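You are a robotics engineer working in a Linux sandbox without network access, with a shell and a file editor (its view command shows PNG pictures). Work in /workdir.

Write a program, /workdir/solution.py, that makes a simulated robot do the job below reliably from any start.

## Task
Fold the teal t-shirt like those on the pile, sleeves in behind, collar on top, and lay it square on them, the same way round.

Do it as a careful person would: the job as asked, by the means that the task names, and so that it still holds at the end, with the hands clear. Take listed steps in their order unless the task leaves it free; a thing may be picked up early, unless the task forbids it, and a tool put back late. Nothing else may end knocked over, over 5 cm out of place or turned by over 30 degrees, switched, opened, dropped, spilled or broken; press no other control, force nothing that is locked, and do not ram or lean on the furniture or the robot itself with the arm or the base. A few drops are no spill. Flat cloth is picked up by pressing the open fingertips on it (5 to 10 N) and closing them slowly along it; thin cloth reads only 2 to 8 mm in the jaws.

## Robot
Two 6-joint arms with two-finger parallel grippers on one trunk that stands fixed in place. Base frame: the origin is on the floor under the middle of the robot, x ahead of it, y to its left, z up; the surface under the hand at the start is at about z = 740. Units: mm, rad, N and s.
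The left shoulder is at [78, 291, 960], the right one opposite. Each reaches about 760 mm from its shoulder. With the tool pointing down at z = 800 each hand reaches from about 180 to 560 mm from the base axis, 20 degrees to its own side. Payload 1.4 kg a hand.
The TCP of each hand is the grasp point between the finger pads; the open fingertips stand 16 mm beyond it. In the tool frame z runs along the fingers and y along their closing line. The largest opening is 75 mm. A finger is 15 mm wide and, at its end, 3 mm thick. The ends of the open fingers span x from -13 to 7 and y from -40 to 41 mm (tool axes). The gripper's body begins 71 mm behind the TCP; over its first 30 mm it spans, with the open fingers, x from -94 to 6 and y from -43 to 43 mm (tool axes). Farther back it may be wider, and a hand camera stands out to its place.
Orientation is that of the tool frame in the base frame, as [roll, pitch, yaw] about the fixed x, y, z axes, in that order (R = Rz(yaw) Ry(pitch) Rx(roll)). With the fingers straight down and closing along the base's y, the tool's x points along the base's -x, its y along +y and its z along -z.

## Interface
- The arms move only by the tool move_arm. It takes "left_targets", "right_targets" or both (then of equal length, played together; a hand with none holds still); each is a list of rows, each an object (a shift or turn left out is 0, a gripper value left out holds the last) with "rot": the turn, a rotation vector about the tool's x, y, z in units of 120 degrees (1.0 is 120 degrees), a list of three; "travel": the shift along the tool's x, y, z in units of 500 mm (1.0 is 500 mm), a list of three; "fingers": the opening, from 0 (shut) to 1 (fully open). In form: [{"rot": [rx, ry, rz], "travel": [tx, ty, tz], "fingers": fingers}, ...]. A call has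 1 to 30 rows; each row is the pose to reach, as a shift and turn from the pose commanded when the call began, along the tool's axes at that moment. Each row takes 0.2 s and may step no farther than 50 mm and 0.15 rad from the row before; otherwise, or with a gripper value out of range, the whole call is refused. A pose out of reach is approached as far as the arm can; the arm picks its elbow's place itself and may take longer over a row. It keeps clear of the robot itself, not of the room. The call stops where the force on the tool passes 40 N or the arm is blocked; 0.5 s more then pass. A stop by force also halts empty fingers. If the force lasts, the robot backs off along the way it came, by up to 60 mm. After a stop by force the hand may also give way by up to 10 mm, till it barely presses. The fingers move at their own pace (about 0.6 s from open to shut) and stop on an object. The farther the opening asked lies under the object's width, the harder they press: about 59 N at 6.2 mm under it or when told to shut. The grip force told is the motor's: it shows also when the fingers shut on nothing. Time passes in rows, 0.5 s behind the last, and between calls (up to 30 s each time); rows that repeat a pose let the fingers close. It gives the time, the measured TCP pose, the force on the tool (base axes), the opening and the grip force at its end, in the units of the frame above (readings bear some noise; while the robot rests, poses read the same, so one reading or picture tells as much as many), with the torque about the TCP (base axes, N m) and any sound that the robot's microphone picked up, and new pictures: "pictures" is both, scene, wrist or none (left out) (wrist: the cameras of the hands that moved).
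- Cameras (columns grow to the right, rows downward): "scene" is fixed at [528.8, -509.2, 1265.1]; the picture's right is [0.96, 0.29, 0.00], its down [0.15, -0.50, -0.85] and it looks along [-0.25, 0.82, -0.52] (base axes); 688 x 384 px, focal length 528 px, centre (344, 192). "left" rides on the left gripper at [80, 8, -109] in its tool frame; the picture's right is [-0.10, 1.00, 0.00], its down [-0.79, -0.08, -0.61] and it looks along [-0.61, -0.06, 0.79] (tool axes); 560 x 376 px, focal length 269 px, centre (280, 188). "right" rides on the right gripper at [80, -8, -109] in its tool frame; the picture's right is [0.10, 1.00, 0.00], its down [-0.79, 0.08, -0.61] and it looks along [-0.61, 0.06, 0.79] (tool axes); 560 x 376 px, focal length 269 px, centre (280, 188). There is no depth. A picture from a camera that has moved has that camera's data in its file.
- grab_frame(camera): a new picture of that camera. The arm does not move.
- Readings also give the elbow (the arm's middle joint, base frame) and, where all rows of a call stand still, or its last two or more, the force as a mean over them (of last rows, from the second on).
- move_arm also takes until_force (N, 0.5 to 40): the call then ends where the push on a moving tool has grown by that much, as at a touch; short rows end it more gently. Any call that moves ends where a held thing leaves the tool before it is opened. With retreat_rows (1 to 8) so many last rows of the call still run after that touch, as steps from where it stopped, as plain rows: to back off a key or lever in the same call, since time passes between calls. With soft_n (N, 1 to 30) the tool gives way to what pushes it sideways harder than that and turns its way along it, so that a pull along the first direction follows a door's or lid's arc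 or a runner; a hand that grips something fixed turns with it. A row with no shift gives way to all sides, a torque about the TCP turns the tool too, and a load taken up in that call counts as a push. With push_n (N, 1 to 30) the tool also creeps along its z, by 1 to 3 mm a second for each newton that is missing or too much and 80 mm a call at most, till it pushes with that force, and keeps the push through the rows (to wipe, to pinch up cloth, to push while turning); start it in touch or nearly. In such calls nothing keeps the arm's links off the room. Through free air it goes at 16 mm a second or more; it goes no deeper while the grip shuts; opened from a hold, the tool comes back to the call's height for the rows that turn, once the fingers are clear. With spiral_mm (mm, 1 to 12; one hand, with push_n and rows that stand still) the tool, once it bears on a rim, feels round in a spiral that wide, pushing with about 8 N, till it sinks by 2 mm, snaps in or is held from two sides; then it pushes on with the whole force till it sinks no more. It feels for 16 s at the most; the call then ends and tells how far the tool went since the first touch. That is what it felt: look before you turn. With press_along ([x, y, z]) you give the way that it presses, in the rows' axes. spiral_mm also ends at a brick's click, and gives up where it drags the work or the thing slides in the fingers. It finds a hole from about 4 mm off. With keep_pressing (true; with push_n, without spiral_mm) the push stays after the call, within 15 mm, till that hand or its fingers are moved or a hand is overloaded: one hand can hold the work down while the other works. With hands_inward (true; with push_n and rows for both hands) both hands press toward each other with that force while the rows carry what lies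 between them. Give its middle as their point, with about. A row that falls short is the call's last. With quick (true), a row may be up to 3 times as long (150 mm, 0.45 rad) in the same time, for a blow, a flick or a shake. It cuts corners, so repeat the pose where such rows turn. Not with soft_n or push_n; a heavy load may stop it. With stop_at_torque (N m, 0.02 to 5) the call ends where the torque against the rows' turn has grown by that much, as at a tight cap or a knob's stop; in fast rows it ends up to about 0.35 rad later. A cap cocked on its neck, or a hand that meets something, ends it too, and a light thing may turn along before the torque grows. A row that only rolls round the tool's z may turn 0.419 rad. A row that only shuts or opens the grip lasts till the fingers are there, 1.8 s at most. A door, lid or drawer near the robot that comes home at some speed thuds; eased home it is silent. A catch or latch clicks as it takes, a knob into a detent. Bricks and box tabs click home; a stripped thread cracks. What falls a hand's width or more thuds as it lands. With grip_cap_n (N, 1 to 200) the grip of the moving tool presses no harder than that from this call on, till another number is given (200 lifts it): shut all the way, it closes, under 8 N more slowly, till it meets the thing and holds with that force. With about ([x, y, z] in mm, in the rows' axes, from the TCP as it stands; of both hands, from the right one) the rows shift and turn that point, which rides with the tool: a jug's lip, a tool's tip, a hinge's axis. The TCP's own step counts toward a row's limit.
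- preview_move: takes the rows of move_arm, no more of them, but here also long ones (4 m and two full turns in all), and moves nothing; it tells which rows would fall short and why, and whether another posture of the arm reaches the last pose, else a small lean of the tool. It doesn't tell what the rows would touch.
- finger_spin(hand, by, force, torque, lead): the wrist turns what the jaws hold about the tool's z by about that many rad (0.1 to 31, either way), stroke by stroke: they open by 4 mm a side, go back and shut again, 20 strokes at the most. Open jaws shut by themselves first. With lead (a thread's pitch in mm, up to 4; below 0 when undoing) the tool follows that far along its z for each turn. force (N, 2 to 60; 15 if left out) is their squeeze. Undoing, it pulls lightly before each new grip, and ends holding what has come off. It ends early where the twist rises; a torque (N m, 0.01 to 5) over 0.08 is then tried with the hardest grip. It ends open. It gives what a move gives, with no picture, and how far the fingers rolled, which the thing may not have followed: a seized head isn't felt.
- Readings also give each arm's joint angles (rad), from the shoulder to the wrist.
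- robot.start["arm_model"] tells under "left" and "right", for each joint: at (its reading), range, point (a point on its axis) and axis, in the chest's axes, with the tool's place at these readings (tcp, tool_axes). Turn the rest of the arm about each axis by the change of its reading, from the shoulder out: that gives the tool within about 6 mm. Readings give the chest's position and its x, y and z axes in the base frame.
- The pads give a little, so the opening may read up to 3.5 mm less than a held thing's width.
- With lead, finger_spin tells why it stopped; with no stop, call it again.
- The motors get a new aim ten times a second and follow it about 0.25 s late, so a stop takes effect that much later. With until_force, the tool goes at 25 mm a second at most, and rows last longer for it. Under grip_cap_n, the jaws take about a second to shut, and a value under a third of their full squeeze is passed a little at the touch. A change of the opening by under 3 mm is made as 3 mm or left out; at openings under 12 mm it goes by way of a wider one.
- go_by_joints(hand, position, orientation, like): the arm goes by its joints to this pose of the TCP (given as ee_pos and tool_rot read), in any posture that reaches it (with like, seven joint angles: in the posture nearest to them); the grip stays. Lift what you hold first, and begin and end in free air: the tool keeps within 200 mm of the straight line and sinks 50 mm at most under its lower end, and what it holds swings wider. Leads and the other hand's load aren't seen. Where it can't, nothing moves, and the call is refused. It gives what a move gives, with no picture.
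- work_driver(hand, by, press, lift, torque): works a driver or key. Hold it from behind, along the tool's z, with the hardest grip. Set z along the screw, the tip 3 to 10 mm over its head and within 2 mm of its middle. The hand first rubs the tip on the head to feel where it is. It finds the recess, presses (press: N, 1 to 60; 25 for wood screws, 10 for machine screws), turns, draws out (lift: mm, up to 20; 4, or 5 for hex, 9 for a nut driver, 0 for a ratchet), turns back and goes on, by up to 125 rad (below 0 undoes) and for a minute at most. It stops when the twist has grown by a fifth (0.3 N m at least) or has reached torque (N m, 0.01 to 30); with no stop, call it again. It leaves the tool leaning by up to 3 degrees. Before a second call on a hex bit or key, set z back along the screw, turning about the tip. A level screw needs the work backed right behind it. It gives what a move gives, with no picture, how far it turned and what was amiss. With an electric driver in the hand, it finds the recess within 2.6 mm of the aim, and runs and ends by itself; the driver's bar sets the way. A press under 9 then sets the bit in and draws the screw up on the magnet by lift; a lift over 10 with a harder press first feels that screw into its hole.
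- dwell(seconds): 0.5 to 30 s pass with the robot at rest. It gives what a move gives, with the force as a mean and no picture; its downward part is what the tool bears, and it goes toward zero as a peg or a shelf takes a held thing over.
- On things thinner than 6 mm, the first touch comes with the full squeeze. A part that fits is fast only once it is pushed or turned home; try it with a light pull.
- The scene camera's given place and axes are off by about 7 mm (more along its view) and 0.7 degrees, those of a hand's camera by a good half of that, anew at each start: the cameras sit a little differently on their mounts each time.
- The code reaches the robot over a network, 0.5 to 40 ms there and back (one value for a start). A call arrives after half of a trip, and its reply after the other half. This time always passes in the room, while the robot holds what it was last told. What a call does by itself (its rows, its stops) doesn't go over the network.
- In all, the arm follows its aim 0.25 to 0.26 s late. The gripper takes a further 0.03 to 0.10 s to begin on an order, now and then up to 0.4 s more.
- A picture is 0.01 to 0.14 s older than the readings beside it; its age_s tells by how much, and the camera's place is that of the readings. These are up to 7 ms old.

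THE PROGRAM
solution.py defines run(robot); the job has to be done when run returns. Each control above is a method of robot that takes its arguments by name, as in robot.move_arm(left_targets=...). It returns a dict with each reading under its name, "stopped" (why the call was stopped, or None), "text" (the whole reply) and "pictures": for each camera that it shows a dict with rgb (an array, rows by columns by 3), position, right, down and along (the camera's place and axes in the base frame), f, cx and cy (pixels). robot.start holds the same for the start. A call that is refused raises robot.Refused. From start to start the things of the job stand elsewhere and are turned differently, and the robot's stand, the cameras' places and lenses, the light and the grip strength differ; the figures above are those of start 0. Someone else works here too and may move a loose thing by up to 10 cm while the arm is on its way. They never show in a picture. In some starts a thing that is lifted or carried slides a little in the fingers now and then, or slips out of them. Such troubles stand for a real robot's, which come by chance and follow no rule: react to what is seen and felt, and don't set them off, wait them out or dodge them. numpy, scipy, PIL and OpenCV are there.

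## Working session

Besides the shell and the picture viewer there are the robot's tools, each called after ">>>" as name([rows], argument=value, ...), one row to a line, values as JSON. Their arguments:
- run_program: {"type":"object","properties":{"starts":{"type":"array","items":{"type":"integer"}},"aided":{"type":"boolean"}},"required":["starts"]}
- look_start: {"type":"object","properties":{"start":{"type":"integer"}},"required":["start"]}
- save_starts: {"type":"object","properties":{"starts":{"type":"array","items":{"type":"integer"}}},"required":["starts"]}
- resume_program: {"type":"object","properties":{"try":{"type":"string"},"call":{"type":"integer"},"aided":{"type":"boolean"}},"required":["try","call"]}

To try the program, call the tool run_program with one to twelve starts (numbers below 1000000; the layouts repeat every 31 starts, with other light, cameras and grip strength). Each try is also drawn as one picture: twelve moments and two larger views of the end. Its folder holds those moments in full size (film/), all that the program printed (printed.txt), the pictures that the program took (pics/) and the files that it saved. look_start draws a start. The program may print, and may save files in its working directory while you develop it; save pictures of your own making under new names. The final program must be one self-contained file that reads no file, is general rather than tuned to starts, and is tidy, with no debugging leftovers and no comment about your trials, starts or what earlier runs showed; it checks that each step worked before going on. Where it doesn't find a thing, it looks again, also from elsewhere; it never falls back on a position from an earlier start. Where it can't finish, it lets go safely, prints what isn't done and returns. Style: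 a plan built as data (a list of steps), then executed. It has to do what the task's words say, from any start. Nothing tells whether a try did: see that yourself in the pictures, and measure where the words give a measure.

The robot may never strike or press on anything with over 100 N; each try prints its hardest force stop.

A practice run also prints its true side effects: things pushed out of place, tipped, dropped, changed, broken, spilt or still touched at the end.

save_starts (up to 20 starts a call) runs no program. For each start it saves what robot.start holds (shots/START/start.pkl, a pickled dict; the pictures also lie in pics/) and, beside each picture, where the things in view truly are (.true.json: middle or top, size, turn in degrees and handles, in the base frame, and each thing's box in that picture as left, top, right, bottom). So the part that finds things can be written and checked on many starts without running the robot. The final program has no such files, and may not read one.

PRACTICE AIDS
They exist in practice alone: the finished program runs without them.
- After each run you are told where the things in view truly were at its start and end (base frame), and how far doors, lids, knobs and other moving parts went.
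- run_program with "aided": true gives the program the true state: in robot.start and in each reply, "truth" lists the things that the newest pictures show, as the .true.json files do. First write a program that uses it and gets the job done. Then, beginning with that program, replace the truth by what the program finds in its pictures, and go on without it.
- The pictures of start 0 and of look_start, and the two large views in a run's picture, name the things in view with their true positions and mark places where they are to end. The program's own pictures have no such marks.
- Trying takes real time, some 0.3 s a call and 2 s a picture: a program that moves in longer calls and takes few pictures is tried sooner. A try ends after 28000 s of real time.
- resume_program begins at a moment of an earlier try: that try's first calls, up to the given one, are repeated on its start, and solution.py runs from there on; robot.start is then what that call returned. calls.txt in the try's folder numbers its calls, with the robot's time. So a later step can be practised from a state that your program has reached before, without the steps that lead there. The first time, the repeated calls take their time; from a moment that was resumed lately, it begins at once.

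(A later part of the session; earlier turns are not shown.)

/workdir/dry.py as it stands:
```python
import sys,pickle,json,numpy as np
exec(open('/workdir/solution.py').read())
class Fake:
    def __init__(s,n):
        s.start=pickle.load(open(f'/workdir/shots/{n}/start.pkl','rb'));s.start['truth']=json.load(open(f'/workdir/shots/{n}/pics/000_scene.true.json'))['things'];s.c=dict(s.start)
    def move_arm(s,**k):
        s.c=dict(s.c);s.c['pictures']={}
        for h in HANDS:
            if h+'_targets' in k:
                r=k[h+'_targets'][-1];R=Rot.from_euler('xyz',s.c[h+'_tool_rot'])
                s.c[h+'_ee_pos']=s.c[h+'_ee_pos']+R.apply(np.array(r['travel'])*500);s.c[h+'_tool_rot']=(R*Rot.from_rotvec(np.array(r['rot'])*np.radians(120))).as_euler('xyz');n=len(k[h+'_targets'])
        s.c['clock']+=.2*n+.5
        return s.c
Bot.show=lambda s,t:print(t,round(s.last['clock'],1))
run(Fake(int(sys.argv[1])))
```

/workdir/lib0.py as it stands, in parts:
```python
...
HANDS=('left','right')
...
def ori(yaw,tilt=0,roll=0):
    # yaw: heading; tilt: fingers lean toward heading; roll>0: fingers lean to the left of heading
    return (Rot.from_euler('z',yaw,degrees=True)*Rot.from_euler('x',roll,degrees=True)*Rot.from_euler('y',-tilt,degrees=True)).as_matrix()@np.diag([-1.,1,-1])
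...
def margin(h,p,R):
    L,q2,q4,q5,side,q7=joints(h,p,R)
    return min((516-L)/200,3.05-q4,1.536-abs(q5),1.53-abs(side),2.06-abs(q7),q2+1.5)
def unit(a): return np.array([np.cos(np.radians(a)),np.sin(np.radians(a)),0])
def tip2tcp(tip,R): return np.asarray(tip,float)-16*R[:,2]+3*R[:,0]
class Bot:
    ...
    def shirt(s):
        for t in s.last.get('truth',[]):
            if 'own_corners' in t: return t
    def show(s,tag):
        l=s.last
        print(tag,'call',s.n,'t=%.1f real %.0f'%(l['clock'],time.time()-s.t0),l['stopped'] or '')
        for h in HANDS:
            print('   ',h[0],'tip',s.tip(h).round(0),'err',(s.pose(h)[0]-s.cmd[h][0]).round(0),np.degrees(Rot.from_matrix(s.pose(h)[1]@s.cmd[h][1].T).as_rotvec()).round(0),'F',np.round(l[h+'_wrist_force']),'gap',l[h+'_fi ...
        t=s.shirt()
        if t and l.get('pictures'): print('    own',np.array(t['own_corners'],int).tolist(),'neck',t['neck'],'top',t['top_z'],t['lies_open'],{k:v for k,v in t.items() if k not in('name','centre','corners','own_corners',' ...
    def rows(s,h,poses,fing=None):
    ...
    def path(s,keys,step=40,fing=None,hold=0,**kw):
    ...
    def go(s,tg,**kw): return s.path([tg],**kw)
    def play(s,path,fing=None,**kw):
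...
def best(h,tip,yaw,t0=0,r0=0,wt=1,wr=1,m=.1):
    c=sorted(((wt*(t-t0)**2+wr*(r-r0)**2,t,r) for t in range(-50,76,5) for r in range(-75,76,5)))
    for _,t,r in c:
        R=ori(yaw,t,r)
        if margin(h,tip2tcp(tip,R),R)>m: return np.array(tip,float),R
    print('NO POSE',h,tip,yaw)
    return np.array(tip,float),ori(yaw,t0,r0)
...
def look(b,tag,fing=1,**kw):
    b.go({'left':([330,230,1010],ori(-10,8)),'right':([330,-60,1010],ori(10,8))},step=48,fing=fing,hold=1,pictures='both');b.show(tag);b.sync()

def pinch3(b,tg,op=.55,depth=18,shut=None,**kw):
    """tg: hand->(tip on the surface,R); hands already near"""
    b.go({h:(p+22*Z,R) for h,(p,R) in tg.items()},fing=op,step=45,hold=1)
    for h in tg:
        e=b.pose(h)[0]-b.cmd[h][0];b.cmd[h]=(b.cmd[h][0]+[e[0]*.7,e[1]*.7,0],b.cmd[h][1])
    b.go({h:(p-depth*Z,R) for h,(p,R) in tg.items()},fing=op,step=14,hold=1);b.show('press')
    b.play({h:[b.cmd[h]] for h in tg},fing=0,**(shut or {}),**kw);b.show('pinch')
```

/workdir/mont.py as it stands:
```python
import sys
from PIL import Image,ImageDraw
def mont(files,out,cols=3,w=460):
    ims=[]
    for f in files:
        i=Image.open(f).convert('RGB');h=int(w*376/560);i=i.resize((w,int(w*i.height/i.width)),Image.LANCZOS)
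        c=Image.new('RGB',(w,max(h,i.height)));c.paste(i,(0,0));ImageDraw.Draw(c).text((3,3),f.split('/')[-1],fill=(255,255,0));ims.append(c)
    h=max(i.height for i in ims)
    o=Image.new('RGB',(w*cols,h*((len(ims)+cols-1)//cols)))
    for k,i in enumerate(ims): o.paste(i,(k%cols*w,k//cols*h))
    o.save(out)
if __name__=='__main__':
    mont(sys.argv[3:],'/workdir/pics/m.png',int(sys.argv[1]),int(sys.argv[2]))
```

View /workdir/pics/m.png

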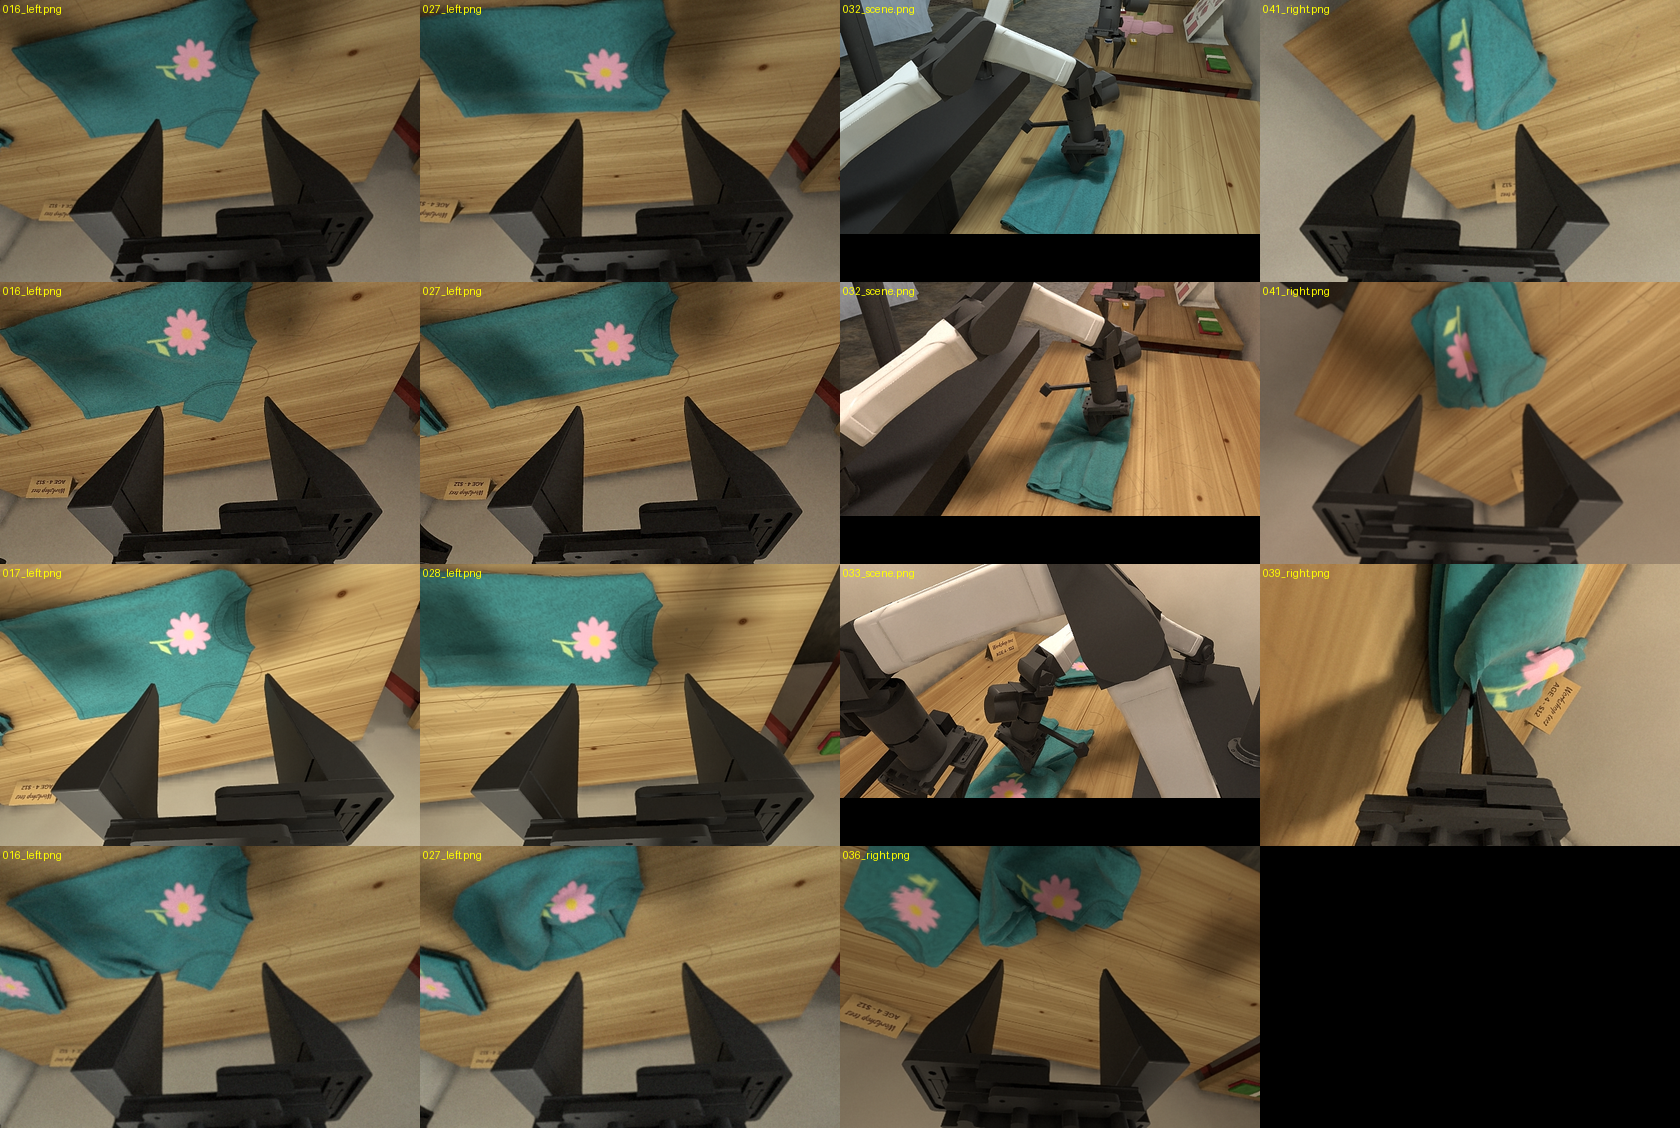

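```bash
cd /workdir
sed -n 24,28p runs/009_start0/calls.txt; python3 - <<'E'
s=open('/workdir/lib0.py').read()
s=s.replace("        t=s.shirt()\n","        for c,p in (l.get('pictures') or {}).items(): cv2.imwrite('%s_%s.jpg'%(tag,c),p['rgb'][...,::-1])\n        t=s.shirt()\n")
s+='''
def aim(h,pos,at,row=110):
    pos=np.array(pos,float);at=np.array(at,float);d=at-pos;yaw=np.degrees(np.arctan2(d[1],d[0]));bst=None
    for t in range(-10,100,3):
        R=ori(yaw,t);c=tip2tcp(pos,R)+R@[80,0,-109];e=at-c
        r=188+269*(e@(R@[-.79,0,-.61]))/max(1,e@(R@[-.61,0,.79]))
        if margin(h,tip2tcp(pos,R),R)>.05 and (bst is None or abs(r-row)<bst[0]): bst=(abs(r-row),R)
    return pos,bst[1]
def cur(b,h): return (b.cmd[h][0]+16*b.cmd[h][1][:,2]-3*b.cmd[h][1][:,0],None)
def release(b,tg,op=.3,up=70):
    b.play({h:[b.cmd[h]] for h in tg},fing=op)
    b.go({h:(cur(b,h)[0]-25*b.cmd[h][1][:,2]+(up-25)*Z,None) for h in tg},step=35)
def snap(b,tag,cams=('left','right','scene')):
    for c in cams:
        b.last=b.r.grab_frame(camera=c);b.n+=1
        cv2.imwrite('%s_%s.jpg'%(tag,c),b.last['pictures'][c]['rgb'][...,::-1])
'''
open('/workdir/lib0.py','w').write(s)
E
cat > m2.py <<'E'
import sys,glob,os
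from mont import mont
run,starts,cols,w=sys.argv[1],sys.argv[2].split(','),int(sys.argv[3]),int(sys.argv[4]);f=[]
for r in run.split(','):
  for s in starts:
    for d in glob.glob(f'/workdir/runs/{r}_*start{s}'):
      f+=[p for p in (d+'/'+x.replace(':','_')+'.jpg' for x in sys.argv[5:]) if os.path.exists(p)]
mont(f,'/workdir/pics/m.png',cols,w)
E
cat > e7.py <<'E'
def run(robot):
    b=Bot(robot);b.n=26
    t=b.shirt();c=np.array(t['own_corners']);n=np.array(t['neck']);d=n-(c[0]+c[1])/2;a=np.degrees(np.arctan2(d[1],d[0]));m=n-206*unit(a);m[2]=740
    def ln(c,a,rl=0,tl=0,tr=45,hw=74):
        c=np.array(c,float);w=unit(a+90)
        return {'left':best('left',c-hw*w,a-90,tl,rl,wt=3),'right':best('right',c+hw*w,a-90,tr,rl,wt=3)}
    b.go({'left':([460,200,900],ori(a-90,5)),'right':([310,-60,900],ori(a-90,45))},step=48,fing=.5)
    b.go(ln(m+60*Z,a),step=48,fing=.5)
    pinch3(b,ln(m,a),op=.5,pictures='both')
    b.path([ln(m+100*Z,a),ln([385,20,930],a+10),ln([380,0,1000],a+35)],step=25,hold=2,fing=0,pictures='both');b.show('up')
    b.path([ln([300,0,1000],165,tr=40)],step=25,hold=2,fing=0,pictures='both');b.show('turned')
    b.path([ln([300,0,965],165,tr=40),ln([490,-50,770],165,tr=35),ln([505,-54,755],165,tr=35)],step=25,hold=2,fing=0,pictures='both');b.show('down')
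    release(b,HANDS);look(b,'end')
E
cat lib0.py e7.py > solution.py; sed -i "s/^run(Fake.*/f=Fake(int(sys.argv[1]))\nif len(sys.argv)>2:\n    t=f.start['truth'][0];t['own_corners']=[[338, -129, 742], [423, -137, 741], [370, 213, 753], [390, 200, 741]];t['neck']=[420,289,742.]\nrun(f)/" dry.py; python3 dry.py 0 1; cat log.txt
```

```text
24 59.1 s move_arm
25 60.2 s move_arm
26 62.9 s move_arm
27 66.0 s move_arm
28 67.1 s move_arm
press 5.2
pinch 5.9
up 9.6
turned 11.7
down 15.6
end 20.1
```

```bash
cd /workdir && ls && cat lib0.py && cat e7.py
```

```text
dry.py
e2.py
e3.py
e4.py
e5.py
e6.py
e7.py
f5.py
kin.py
lib0.py
log.txt
m2.py
mont.py
ov.py
pics
rect.py
runs
shots
solution.py
start0
import time, pickle
import numpy as np
import cv2
from scipy.spatial.transform import Rotation as Rot
HANDS=('left','right')
_log=open('log.txt','w')
def print(*a): _log.write(' '.join(str(x) for x in a)+'\n');_log.flush()
BASE={'left':np.array([60.,300]),'right':np.array([60.,-300])}
def ori(yaw,tilt=0,roll=0):
    # yaw: heading; tilt: fingers lean toward heading; roll>0: fingers lean to the left of heading
    return (Rot.from_euler('z',yaw,degrees=True)*Rot.from_euler('x',roll,degrees=True)*Rot.from_euler('y',-tilt,degrees=True)).as_matrix()@np.diag([-1.,1,-1])
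def joints(h,p,R):
    W=np.asarray(p)-44*R[:,0]-166.4*R[:,2];d=W[:2]-BASE[h];r=np.hypot(*d);e=np.r_[d/r,0];n=np.array([-e[1],e[0],0])
    z=R[:,2];pitch=np.arctan2(z@e,z[2])%(2*np.pi);side=np.arcsin(z@n)
    a=r-20-74*np.sin(pitch);b=W[2]-960-74*np.cos(pitch);L=np.hypot(a,b)
    c=np.clip((L*L-264**2-252.2**2)/(2*264*252.2),-1,1);el=np.arccos(c)
    q2=np.arctan2(a,b)-np.arctan2(252.2*np.sin(el),264+252.2*np.cos(el));q4=el+.24;q5=pitch-q2-q4
    x0=e*np.cos(pitch)-np.array([0,0,1])*np.sin(pitch);q7=np.arctan2(np.cross(x0,R[:,0])@z,x0@R[:,0])
    return L,q2,q4,q5,side,q7
def margin(h,p,R):
    L,q2,q4,q5,side,q7=joints(h,p,R)
    return min((516-L)/200,3.05-q4,1.536-abs(q5),1.53-abs(side),2.06-abs(q7),q2+1.5)
def unit(a): return np.array([np.cos(np.radians(a)),np.sin(np.radians(a)),0])
def tip2tcp(tip,R): return np.asarray(tip,float)-16*R[:,2]+3*R[:,0]
class Bot:
    def __init__(s,robot):
        s.r=robot;s.n=0;s.last=robot.start;s.sync();s.t0=time.time()
    def sync(s,hands=HANDS):
        if not hasattr(s,'cmd'): s.cmd={}
        for h in hands: s.cmd[h]=s.pose(h)
    def pose(s,h):
        return np.array(s.last[h+'_ee_pos'],float),Rot.from_euler('xyz',s.last[h+'_tool_rot']).as_matrix()
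    def tip(s,h):
        p,R=s.pose(h);return p+16*R[:,2]-3*R[:,0]
    def shirt(s):
        for t in s.last.get('truth',[]):
            if 'own_corners' in t: return t
    def show(s,tag):
        l=s.last
        print(tag,'call',s.n,'t=%.1f real %.0f'%(l['clock'],time.time()-s.t0),l['stopped'] or '')
        for h in HANDS:
            print('   ',h[0],'tip',s.tip(h).round(0),'err',(s.pose(h)[0]-s.cmd[h][0]).round(0),np.degrees(Rot.from_matrix(s.pose(h)[1]@s.cmd[h][1].T).as_rotvec()).round(0),'F',np.round(l[h+'_wrist_force']),'gap',l[h+'_finger_gap'],l[h+'_grip_force'])
        for c,p in (l.get('pictures') or {}).items(): cv2.imwrite('%s_%s.jpg'%(tag,c),p['rgb'][...,::-1])
        t=s.shirt()
        if t and l.get('pictures'): print('    own',np.array(t['own_corners'],int).tolist(),'neck',t['neck'],'top',t['top_z'],t['lies_open'],{k:v for k,v in t.items() if k not in('name','centre','corners','own_corners','neck','top_z','lies_open')} or '')
    def rows(s,h,poses,fing=None):
        p0,R0=s.cmd[h];out=[]
        for i,(p,R) in enumerate(poses):
            row={'travel':(R0.T@(p-p0)/500).tolist(),'rot':(Rot.from_matrix(R0.T@R).as_rotvec()/np.radians(120)).tolist()}
            if fing is not None: row['fingers']=float(fing[i] if np.ndim(fing) else fing)
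            out.append(row)
        return out
    def path(s,keys,step=40,fing=None,hold=0,**kw):
        # keys: list of {hand:(tip,R)}
        hs=list(keys[0]);path={h:[] for h in hs};cur={h:s.cmd[h] for h in hs}
        for tg in keys:
            n=1;dl={}
            for h,(p,R) in tg.items():
                p0,R0=cur[h];R=R0 if R is None else R
                dl[h]=(tip2tcp(p,R)-p0,Rot.from_matrix(R0.T@R).as_rotvec())
                n=max(n,int(np.ceil(np.linalg.norm(dl[h][0])/step)),int(np.ceil(np.linalg.norm(dl[h][1])/.145)))
            for h,(d,w) in dl.items():
                path[h]+=[(cur[h][0]+d*i/n,cur[h][1]@Rot.from_rotvec(w*i/n).as_matrix()) for i in range(1,n+1)];cur[h]=path[h][-1]
        for h in hs:
            path[h]+=[path[h][-1]]*hold
            m=[margin(h,*x) for x in path[h]]
            if min(m)<0: print('UNREACHABLE',h,np.round(m,2))
        return s.play(path,fing,**kw)
    def go(s,tg,**kw): return s.path([tg],**kw)
    def play(s,path,fing=None,**kw):
        n=len(next(iter(path.values())))
        for a in range(0,n,30):
            k=dict(kw)
            if a+30<n: k.pop('pictures',None)
            f=fing if fing is None or not np.ndim(fing) else fing[a:a+30]
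            s.n+=1;s.last=s.r.move_arm(**{h+'_targets':s.rows(h,p[a:a+30],f) for h,p in path.items()},**k)
            for h,p in path.items(): s.cmd[h]=p[a:a+30][-1]
            x=[l for l in s.last['text'].split('\n') if not l.startswith(('clock','left_','right_','chest','left joints','right joints','stops so far'))]
            if x: print('NOTE',x)
            if s.last['stopped'] or any('commanded pose is now' in l or 'out of reach' in l for l in x): s.sync(path);break
        return s.last
    def pinch(s,h,n=7,**kw):
        R=s.cmd[h][1]
        s.play({h:[s.cmd[h]]*6},fing=[s.last[h+'_finger_gap']/75]*4+[0,0],push_n=n,press_along=(R.T@[0,0,-1.]).tolist(),**kw)
        s.cmd[h]=(np.r_[s.cmd[h][0][:2],s.pose(h)[0][2]-5],R)
def frame(t):
    c=np.array(t['own_corners']);o=(c[0]+c[1])/2;d=np.array(t['neck'])-o;a=np.degrees(np.arctan2(d[1],d[0]));o[2]=740
    return o,a
def best(h,tip,yaw,t0=0,r0=0,wt=1,wr=1,m=.1):
    c=sorted(((wt*(t-t0)**2+wr*(r-r0)**2,t,r) for t in range(-50,76,5) for r in range(-75,76,5)))
    for _,t,r in c:
        R=ori(yaw,t,r)
        if margin(h,tip2tcp(tip,R),R)>m: return np.array(tip,float),R
    print('NO POSE',h,tip,yaw)
    return np.array(tip,float),ori(yaw,t0,r0)
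IDS={529: 0, 820: 1, 178: 2, 420: 3, 619: 4, 211: 5, 120: 6, 734: 7, 722: 8, 678: 9, 599: 10, -103: 11, 330: 12, 749: 13, 118: 14, 660: 15, 796: 16, 716: 17, 522: 18, 754: 19, 167: 20, 486: 21, 729: 22, 452: 23, 180: 24, 548: 25, 818: 26, 744: 27, 394: 28, 720: 29, 797: 30}
Z=np.array([0,0,1.])
def sid(robot): return IDS.get(round(robot.start.get('pictures',{}).get('scene',{'position':[0]})['position'][0]),-1)

def settle(b,tg,**kw):
    # one correction by the measured error
    for h in tg: b.cmd[h]=b.pose(h)
    return b.go(tg,**kw)
def pinch2(b,hs,n=7,**kw):
    al=np.mean([b.cmd[h][1].T@[0,0,-1.] for h in hs],0);g=b.last[hs[0]+'_finger_gap']/75
    b.play({h:[b.cmd[h]]*8 for h in hs},fing=[g]*6+[0,0],push_n=n,press_along=(al/np.linalg.norm(al)).tolist(),**kw)
    for h in hs: b.cmd[h]=(np.r_[b.cmd[h][0][:2],b.pose(h)[0][2]-12],b.cmd[h][1])
def look(b,tag,fing=1,**kw):
    b.go({'left':([330,230,1010],ori(-10,8)),'right':([330,-60,1010],ori(10,8))},step=48,fing=fing,hold=1,pictures='both');b.show(tag);b.sync()

def pinch3(b,tg,op=.55,depth=18,shut=None,**kw):
    """tg: hand->(tip on the surface,R); hands already near"""
    b.go({h:(p+22*Z,R) for h,(p,R) in tg.items()},fing=op,step=45,hold=1)
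    for h in tg:
        e=b.pose(h)[0]-b.cmd[h][0];b.cmd[h]=(b.cmd[h][0]+[e[0]*.7,e[1]*.7,0],b.cmd[h][1])
    b.go({h:(p-depth*Z,R) for h,(p,R) in tg.items()},fing=op,step=14,hold=1);b.show('press')
    b.play({h:[b.cmd[h]] for h in tg},fing=0,**(shut or {}),**kw);b.show('pinch')

def aim(h,pos,at,row=110):
    pos=np.array(pos,float);at=np.array(at,float);d=at-pos;yaw=np.degrees(np.arctan2(d[1],d[0]));bst=None
    for t in range(-10,100,3):
        R=ori(yaw,t);c=tip2tcp(pos,R)+R@[80,0,-109];e=at-c
        r=188+269*(e@(R@[-.79,0,-.61]))/max(1,e@(R@[-.61,0,.79]))
        if margin(h,tip2tcp(pos,R),R)>.05 and (bst is None or abs(r-row)<bst[0]): bst=(abs(r-row),R)
    return pos,bst[1]
def cur(b,h): return (b.cmd[h][0]+16*b.cmd[h][1][:,2]-3*b.cmd[h][1][:,0],None)
def release(b,tg,op=.3,up=70):
    b.play({h:[b.cmd[h]] for h in tg},fing=op)
    b.go({h:(cur(b,h)[0]-25*b.cmd[h][1][:,2]+(up-25)*Z,None) for h in tg},step=35)
def snap(b,tag,cams=('left','right','scene')):
    for c in cams:
        b.last=b.r.grab_frame(camera=c);b.n+=1
        cv2.imwrite('%s_%s.jpg'%(tag,c),b.last['pictures'][c]['rgb'][...,::-1])
def run(robot):
    b=Bot(robot);b.n=26
    t=b.shirt();c=np.array(t['own_corners']);n=np.array(t['neck']);d=n-(c[0]+c[1])/2;a=np.degrees(np.arctan2(d[1],d[0]));m=n-206*unit(a);m[2]=740
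    def ln(c,a,rl=0,tl=0,tr=45,hw=74):
        c=np.array(c,float);w=unit(a+90)
        return {'left':best('left',c-hw*w,a-90,tl,rl,wt=3),'right':best('right',c+hw*w,a-90,tr,rl,wt=3)}
    b.go({'left':([460,200,900],ori(a-90,5)),'right':([310,-60,900],ori(a-90,45))},step=48,fing=.5)
    b.go(ln(m+60*Z,a),step=48,fing=.5)
    pinch3(b,ln(m,a),op=.5,pictures='both')
    b.path([ln(m+100*Z,a),ln([385,20,930],a+10),ln([380,0,1000],a+35)],step=25,hold=2,fing=0,pictures='both');b.show('up')
    b.path([ln([300,0,1000],165,tr=40)],step=25,hold=2,fing=0,pictures='both');b.show('turned')
    b.path([ln([300,0,965],165,tr=40),ln([490,-50,770],165,tr=35),ln([505,-54,755],165,tr=35)],step=25,hold=2,fing=0,pictures='both');b.show('down')
    release(b,HANDS);look(b,'end')
```

```bash
cd /workdir && cat f5.py && cat e6.py && cat dry.py && cat m2.py && cat rect.py && ls runs
```

```text
UH,US,V=30,395,92
def line(c,ang,roll,L,tl=20,tr=0,rr=None):
    c=np.array(c,float)
    return {'left':best('left',c+L/2*unit(ang),ang,tl,roll),'right':best('right',c-L/2*unit(ang),ang,tr,roll if rr is None else rr)}
def release(b,tg,op=.3):
    b.play({h:[b.cmd[h]] for h in tg},fing=op)
    b.go({h:(b.tip(h)-70*b.cmd[h][1][:,2],b.cmd[h][1]) for h in tg},step=35)
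def foldA(b,k):
    o,a=frame(b.shirt())
    P=lambda u,v,z=0:o+u*unit(a)+v*unit(a+90)+z*Z
    shut={}
    b.go({'left':([330,420,960],ori(a,20)),'right':(P(UH,V,90),ori(a))},step=48,fing=.55)
    pinch3(b,{'right':(P(UH,V),ori(a))},shut=shut,pictures='both')
    d=np.linalg.norm(P(US,V)[:2]-BASE['left'])-620
    d=np.clip(d,0,P(UH,V)[0]-195);T=P(UH-d,V,30);print('pull',d)
    b.path([{'right':(P(UH,V,15),ori(a))},{'right':(T,ori(a,0,30))}],step=25,hold=1,fing=0,pictures='both');b.show('pulled')
    t=b.shirt();c=np.array(t['own_corners']);n=np.array(t['neck']);a=np.degrees(np.arctan2(*(n-c[3])[1::-1]))+90-19.2
    o=n-434*unit(a);o[2]=740;print(o,a)
    sh=best('left',P(US,V),a,20,0,wr=100,m=.12);print(joints('left',tip2tcp(*sh),sh[1]))
    tl=np.degrees(np.arccos(-sh[1][2,2]))
    b.path([{'left':(sh[0]+90*Z,sh[1])}],step=48,fing=.55)
    pinch3(b,{'left':sh},shut=shut,pictures='both')
    pl,pr=b.tip('left'),b.tip('right');c=(pl+pr)/2;a=np.degrees(np.arctan2(*(pl-pr)[1::-1]));L=US-UH+5;print('L',np.linalg.norm(pl-pr),c,a)
    b.path([line([c[0],c[1],830],a+3,0,L,tl,rr=30),line([470,90,930],max(a+10,35),0,L,tl,10,rr=20)],step=30,hold=1,fing=0,pictures='both');b.show('lift1')
    A=86;E=np.array([292,90,740.]);n=unit(A-90)
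    b.path([line([520,80,1030],60,-20,L,25,15),line(E+310*n+375*Z,A,-50,L)],step=30,hold=3,fing=0,pictures='both');b.show('lift2')
    b.path([line(E+310*n+345*Z,A,-50,L),line(E+165*n+180*Z,A,-35,L)],step=25,hold=1,fing=0,pictures='both');b.show('lay1')
    b.path([line(E+55*n+60*Z,A,-30,L),line(E+10*Z,A,-20,L)],step=20,hold=1,fing=0,pictures='both');b.show('lay2')
    release(b,HANDS)
    look(b,'foldA')
def foldB(b,k):
    t=b.shirt();c=np.array(t['own_corners']);d=c[2]-c[1];a=np.degrees(np.arctan2(d[1],d[0]))+13.9;o=c[1]+166.5*unit(a+90);o[2]=740;print(o,a)
    P=lambda u,v,z=0:o+u*unit(a)+v*unit(a+90)+z*Z
    L=US-UH;m=(US+UH)/2
    ln=lambda i,z,r=0,e=5:line(P(m,-V+i,z),a,r,L+e,10)
    b.go(ln(0,100,0,0),step=48,fing=.55)
    pinch3(b,ln(0,0,0,0),pictures='both')
    roll=25
    b.path([ln(15,70),ln(70,150),ln(150,190)],step=30,hold=2,fing=0,pictures='both');b.show('up')
    b.path([ln(150,160,roll/2),ln(60,75,roll)],step=25,hold=1,fing=0,pictures='both');b.show('mid')
    b.path([ln(0,25,roll),ln(-15,8,roll)],step=20,hold=1,fing=0,pictures='both');b.show('down')
    release(b,HANDS)
    look(b,'foldB')
def pile(robot,b):
    for t in b.last['truth']+robot.start['truth']:
        if t['name'].startswith('folded') and t['centre'][2]>765: return np.array(t['centre'][:2]+[782.]),t['yaw']+90
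def observe(b,pos,at):
    d=np.array(at,float)-pos;yaw=np.degrees(np.arctan2(d[1],d[0]));el=np.degrees(np.arctan2(np.hypot(*d[:2]),-d[2]))
    return best('left',pos,yaw,el-25,0)
def half1(robot,b,k):
    t=b.shirt();c=np.array(t['own_corners']);n=np.array(t['neck']);d=n-(c[0]+c[1])/2;a=np.degrees(np.arctan2(d[1],d[0]));m=n-206*unit(a);m[2]=740
    op={0:.6,23:1,20:.8}.get(k,.6)
    R=ori(a-90,15)
    b.go({'right':(m+100*Z,R),'left':observe(b,np.array([420,370,900.]),m+60*Z)},step=48,fing=op)
    pinch3(b,{'right':(m,R)},op=op,pictures='both')
    def go(keys,tag,step=25):
        b.path([{'right':x,'left':(b.cmd['left'][0]+16*b.cmd['left'][1][:,2]-3*b.cmd['left'][1][:,0],None)} for x in keys],step=step,hold=2,fing=0,pictures='both');b.show(tag)
    go([(m+100*Z,R)],'up1');go([best('right',m+260*Z-[30,30,0],a-90,15,0)],'up2')
    pc,pa=pile(robot,b);u=unit(pa);print(pc,pa)
    Q=lambda x,z,r:best('right',pc+x*u+z*Z,pa-90,0,r,wt=4)
    b.go({'left':observe(b,np.array([400,200,950.]),pc)},step=48)
    go([best('right',[400,-100,1050],a-110,20,25),Q(105,270,45)],'over',35)
    go([Q(105,225,45),Q(0,120,45)],'mid',20)
    go([Q(-80,40,45),Q(-115,18,45)],'down',20)
    release(b,['right'])
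    b.go({'right':best('right',pc+230*Z-60*u,pa-30,0,0),'left':observe(b,np.array([380,-20,900.]),pc)},step=48,fing=1,hold=1,pictures='both');b.show('end')
def half2(robot,b,k):
    t=b.shirt();c=np.array(t['own_corners']);n=np.array(t['neck']);d=n-(c[0]+c[1])/2;a=np.degrees(np.arctan2(d[1],d[0]));m=n-206*unit(a);m[2]=740
    u,w=unit(a),unit(a+90)
    ln=lambda x,z,r=0:{'left':best('left',m+x*u+70*w+z*Z,a-90,30,r),'right':best('right',m+x*u-70*w+z*Z,a-90,15,r)}
    b.go(ln(0,100),step=48,fing=.55)
    pinch3(b,ln(0,0),pictures='both')
    b.path([ln(0,100),ln(0,250)],step=25,hold=2,fing=0,pictures='both');b.show('up')
    b.path([ln(0,220),ln(-200,30,25),ln(-230,15,25)],step=25,hold=2,fing=0,pictures='both');b.show('down')
    release(b,HANDS);look(b,'end')
def run(robot):
    b=Bot(robot);k=sid(robot)
    foldA(b,k);foldB(b,k)
    (half2 if k==18 else half1)(robot,b,k)
import sys,pickle,json,numpy as np
exec(open('/workdir/solution.py').read())
class Fake:
    def __init__(s,n):
        s.start=pickle.load(open(f'/workdir/shots/{n}/start.pkl','rb'));s.start['truth']=json.load(open(f'/workdir/shots/{n}/pics/000_scene.true.json'))['things'];s.c=dict(s.start)
    def move_arm(s,**k):
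        s.c=dict(s.c);s.c['pictures']={}
        for h in HANDS:
            if h+'_targets' in k:
                r=k[h+'_targets'][-1];R=Rot.from_euler('xyz',s.c[h+'_tool_rot'])
                s.c[h+'_ee_pos']=s.c[h+'_ee_pos']+R.apply(np.array(r['travel'])*500);s.c[h+'_tool_rot']=(R*Rot.from_rotvec(np.array(r['rot'])*np.radians(120))).as_euler('xyz');n=len(k[h+'_targets'])
        s.c['clock']+=.2*n+.5
        return s.c
Bot.show=lambda s,t:print(t,round(s.last['clock'],1))
f=Fake(int(sys.argv[1]))
if len(sys.argv)>2:
    t=f.start['truth'][0];t['own_corners']=[[338, -129, 742], [423, -137, 741], [370, 213, 753], [390, 200, 741]];t['neck']=[420,289,742.]
run(f)
import sys,glob,os
from mont import mont
run,starts,cols,w=sys.argv[1],sys.argv[2].split(','),int(sys.argv[3]),int(sys.argv[4]);f=[]
for r in run.split(','):
  for s in starts:
    for d in glob.glob(f'/workdir/runs/{r}_*start{s}'):
      f+=[p for p in (d+'/'+x.replace(':','_')+'.jpg' for x in sys.argv[5:]) if os.path.exists(p)]
mont(f,'/workdir/pics/m.png',cols,w)
import json,pickle,numpy as np,cv2,sys
from PIL import Image
def proj(c,P):
    d=np.asarray(P,float)-np.array(c['position']);z=d@np.array(c['along'])
    return np.stack([c['cx']+c['f']*(d@np.array(c['right']))/z,c['cy']+c['f']*(d@np.array(c['down']))/z],-1),z
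def ortho(c,z=742,x=(50,950),y=(-800,600),s=2):
    X,Y=np.meshgrid(np.arange(x[1],x[0],-s),np.arange(y[1],y[0],-s),indexing='ij')
    uv,d=proj(c,np.stack([X,Y,0*X+z],-1));uv[d<0]=-1
    return cv2.remap(c['rgb'],uv[...,0].astype('f4')-.5,uv[...,1].astype('f4')-.5,cv2.INTER_LINEAR)
def load(f):
    c=json.load(open(f+'.json'));c['rgb']=np.array(Image.open(f+'.png').convert('RGB'));return c
if __name__=='__main__':
    rows=[]
    for s in (4,16,17,27):
        d=pickle.load(open(f'shots/{s}/start.pkl','rb'))['pictures']
        t=json.load(open(f'shots/{s}/pics/000_scene.true.json'))['things']
        r=[]
        for c in ('scene','left','right'):
            o=ortho(d[c],s=2.8)
            for p in t[0]['own_corners']+[t[0]['neck']]: cv2.circle(o,(int((600-p[1])/2.8),int((950-p[0])/2.8)),2,(255,0,0),-1)
            for p in ((60,300),(60,-300)): cv2.circle(o,(int((600-p[1])/2.8),int((950-p[0])/2.8)),int(530/2.8),(255,255,0),1)
            r.append(o)
        rows.append(np.hstack(r))
    Image.fromarray(np.vstack(rows)).save('pics/m.png')
002_start1
004_start0
005_start0
005_start10
006_start10
007_start12
007_start16
007_start17
007_start30
008_start0
008_start15
008_start20
008_start23
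009_start0
009_start18
009_start20
009_start23
```

>>> resume_program(try="009_start0", call=26, aided=true)

```text
start 0: the program ran to its end; ended at 81 s after 11 calls; force stops 0; side effects: none; picture: runs/010_start0/film.png
truly, at the start (base frame, mm): teal t-shirt middle [488.0, 23.0, 742.0], its own corners (two of the hem, then the upper outer ends) [[236.0, 156.0, 742.0], [282.0, -174.0, 742.0], [637.0, -211.0, 743.0], [567.0, 289.0, 743.0]], the middle of its top edge [689.0, 51.0, 742.0], 100% lying open; folded teal t-shirt middle [380.0, -452.0, 771.0], turned -90.0 degrees; folded teal t-shirt middle [390.0, -449.0, 750.0], turned -92.0 degrees
truly, at the end (base frame, mm): teal t-shirt middle [402.0, 94.0, 748.0], its own corners (two of the hem, then the upper outer ends) [[338.0, -129.0, 742.0], [423.0, -137.0, 741.0], [370.0, 213.0, 753.0], [390.0, 200.0, 741.0]], the middle of its top edge [420.0, 289.0, 742.0], 56% lying open
```

```bash
cd /workdir && cat runs/010_start0/log.txt; ls runs/010_start0
```

```text
NOTE ["right hand out of reach, approached as far as the arm can: row 3 (row 3: the arm would meet the robot's body; short by 17.0 mm and 0.0 rad)"]
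NOTE ["right hand out of reach, approached as far as the arm can: row 1 (row 1: the arm would meet the robot's body; short by 34.0 mm and 0.0 rad)"]
NOTE ["right hand out of reach, approached as far as the arm can: row 1 (row 1: the arm would meet the robot's body; short by 12.0 mm and 0.0 rad)"]
press call 30 t=67.4 real 3 
    l tip [468.  94. 801.] err [0. 0. 0.] [0. 0. 0.] F [-5.  2.  1.] gap 37.8 0.1
    r tip [318.  35. 838.] err [0. 0. 0.] [0. 0. 0.] F [-2. -5. -0.] gap 38.1 0.0
pinch call 31 t=68.4 real 4 
    l tip [468.  94. 801.] err [0. 0. 0.] [-0.  0. -0.] F [-3.  1.  0.] gap 0.0 45.3
    r tip [318.  35. 839.] err [0. 0. 1.] [ 0. -0. -0.] F [-1. -4. -0.] gap 0.0 45.0
    own [[338, -129, 742], [423, -137, 741], [370, 213, 753], [390, 200, 741]] neck [420.0, 289.0, 742.0] top 766.0 0.56 
NOTE ["right hand out of reach, approached as far as the arm can: row 1 (row 1: the arm would meet the robot's body; short by 17.0 mm and 0.0 rad)"]
up call 32 t=69.1 real 6 
    l tip [469.  88. 805.] err [0. 0. 0.] [0. 0. 0.] F [ 7. -2. -1.] gap 0.0 44.8
    r tip [318.  37. 839.] err [0. 0. 0.] [0. 0. 0.] F [ 0. -4.  0.] gap 0.0 45.4
    own [[338, -129, 742], [423, -137, 741], [370, 213, 753], [390, 200, 741]] neck [420.0, 289.0, 742.0] top 766.0 0.56 
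turned call 33 t=72.1 real 8 
    l tip [319.  70. 999.] err [-1. -2. -1.] [ 0. -0.  0.] F [ 2. -0.  0.] gap 0.0 45.1
    r tip [280. -68. 996.] err [-1.  4. -4.] [-0. -0. -1.] F [-0.  0. -0.] gap 0.0 45.2
    own [[338, -129, 742], [423, -137, 741], [370, 213, 753], [390, 200, 741]] neck [420.0, 289.0, 742.0] top 766.0 0.56 
down call 34 t=76.0 real 13 
    l tip [526.  14. 764.] err [ 2. -4.  9.] [-0. -1.  0.] F [-7.  3.  1.] gap 0.0 45.1
    r tip [ 485. -124.  760.] err [-2.  1.  5.] [-0. -1. -0.] F [-4.  0.  2.] gap 0.0 44.8
    own [[338, -129, 742], [423, -137, 741], [370, 213, 753], [390, 200, 741]] neck [420.0, 289.0, 742.0] top 766.0 0.56 
end call 37 t=81.3 real 21 
    l tip [ 333.  228. 1012.] err [ 2. -2.  2.] [ 0. -1.  0.] F [ 0. -1. -0.] gap 75.0 0.1
    r tip [ 326.  -59. 1008.] err [-4.  1. -2.] [-0. -0.  0.] F [-2. -1. -2.] gap 75.0 0.0
    own [[338, -129, 742], [423, -137, 741], [370, 213, 753], [390, 200, 741]] neck [420.0, 289.0, 742.0] top 766.0 0.56 
calls.txt
down_left.jpg
down_right.jpg
down_scene.jpg
end_left.jpg
end_right.jpg
end_scene.jpg
film
film.png
log.txt
pics
pinch_left.jpg
pinch_right.jpg
pinch_scene.jpg
printed.txt
solution.py
turned_left.jpg
turned_right.jpg
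turned_scene.jpg
up_left.jpg
up_right.jpg
up_scene.jpg
```

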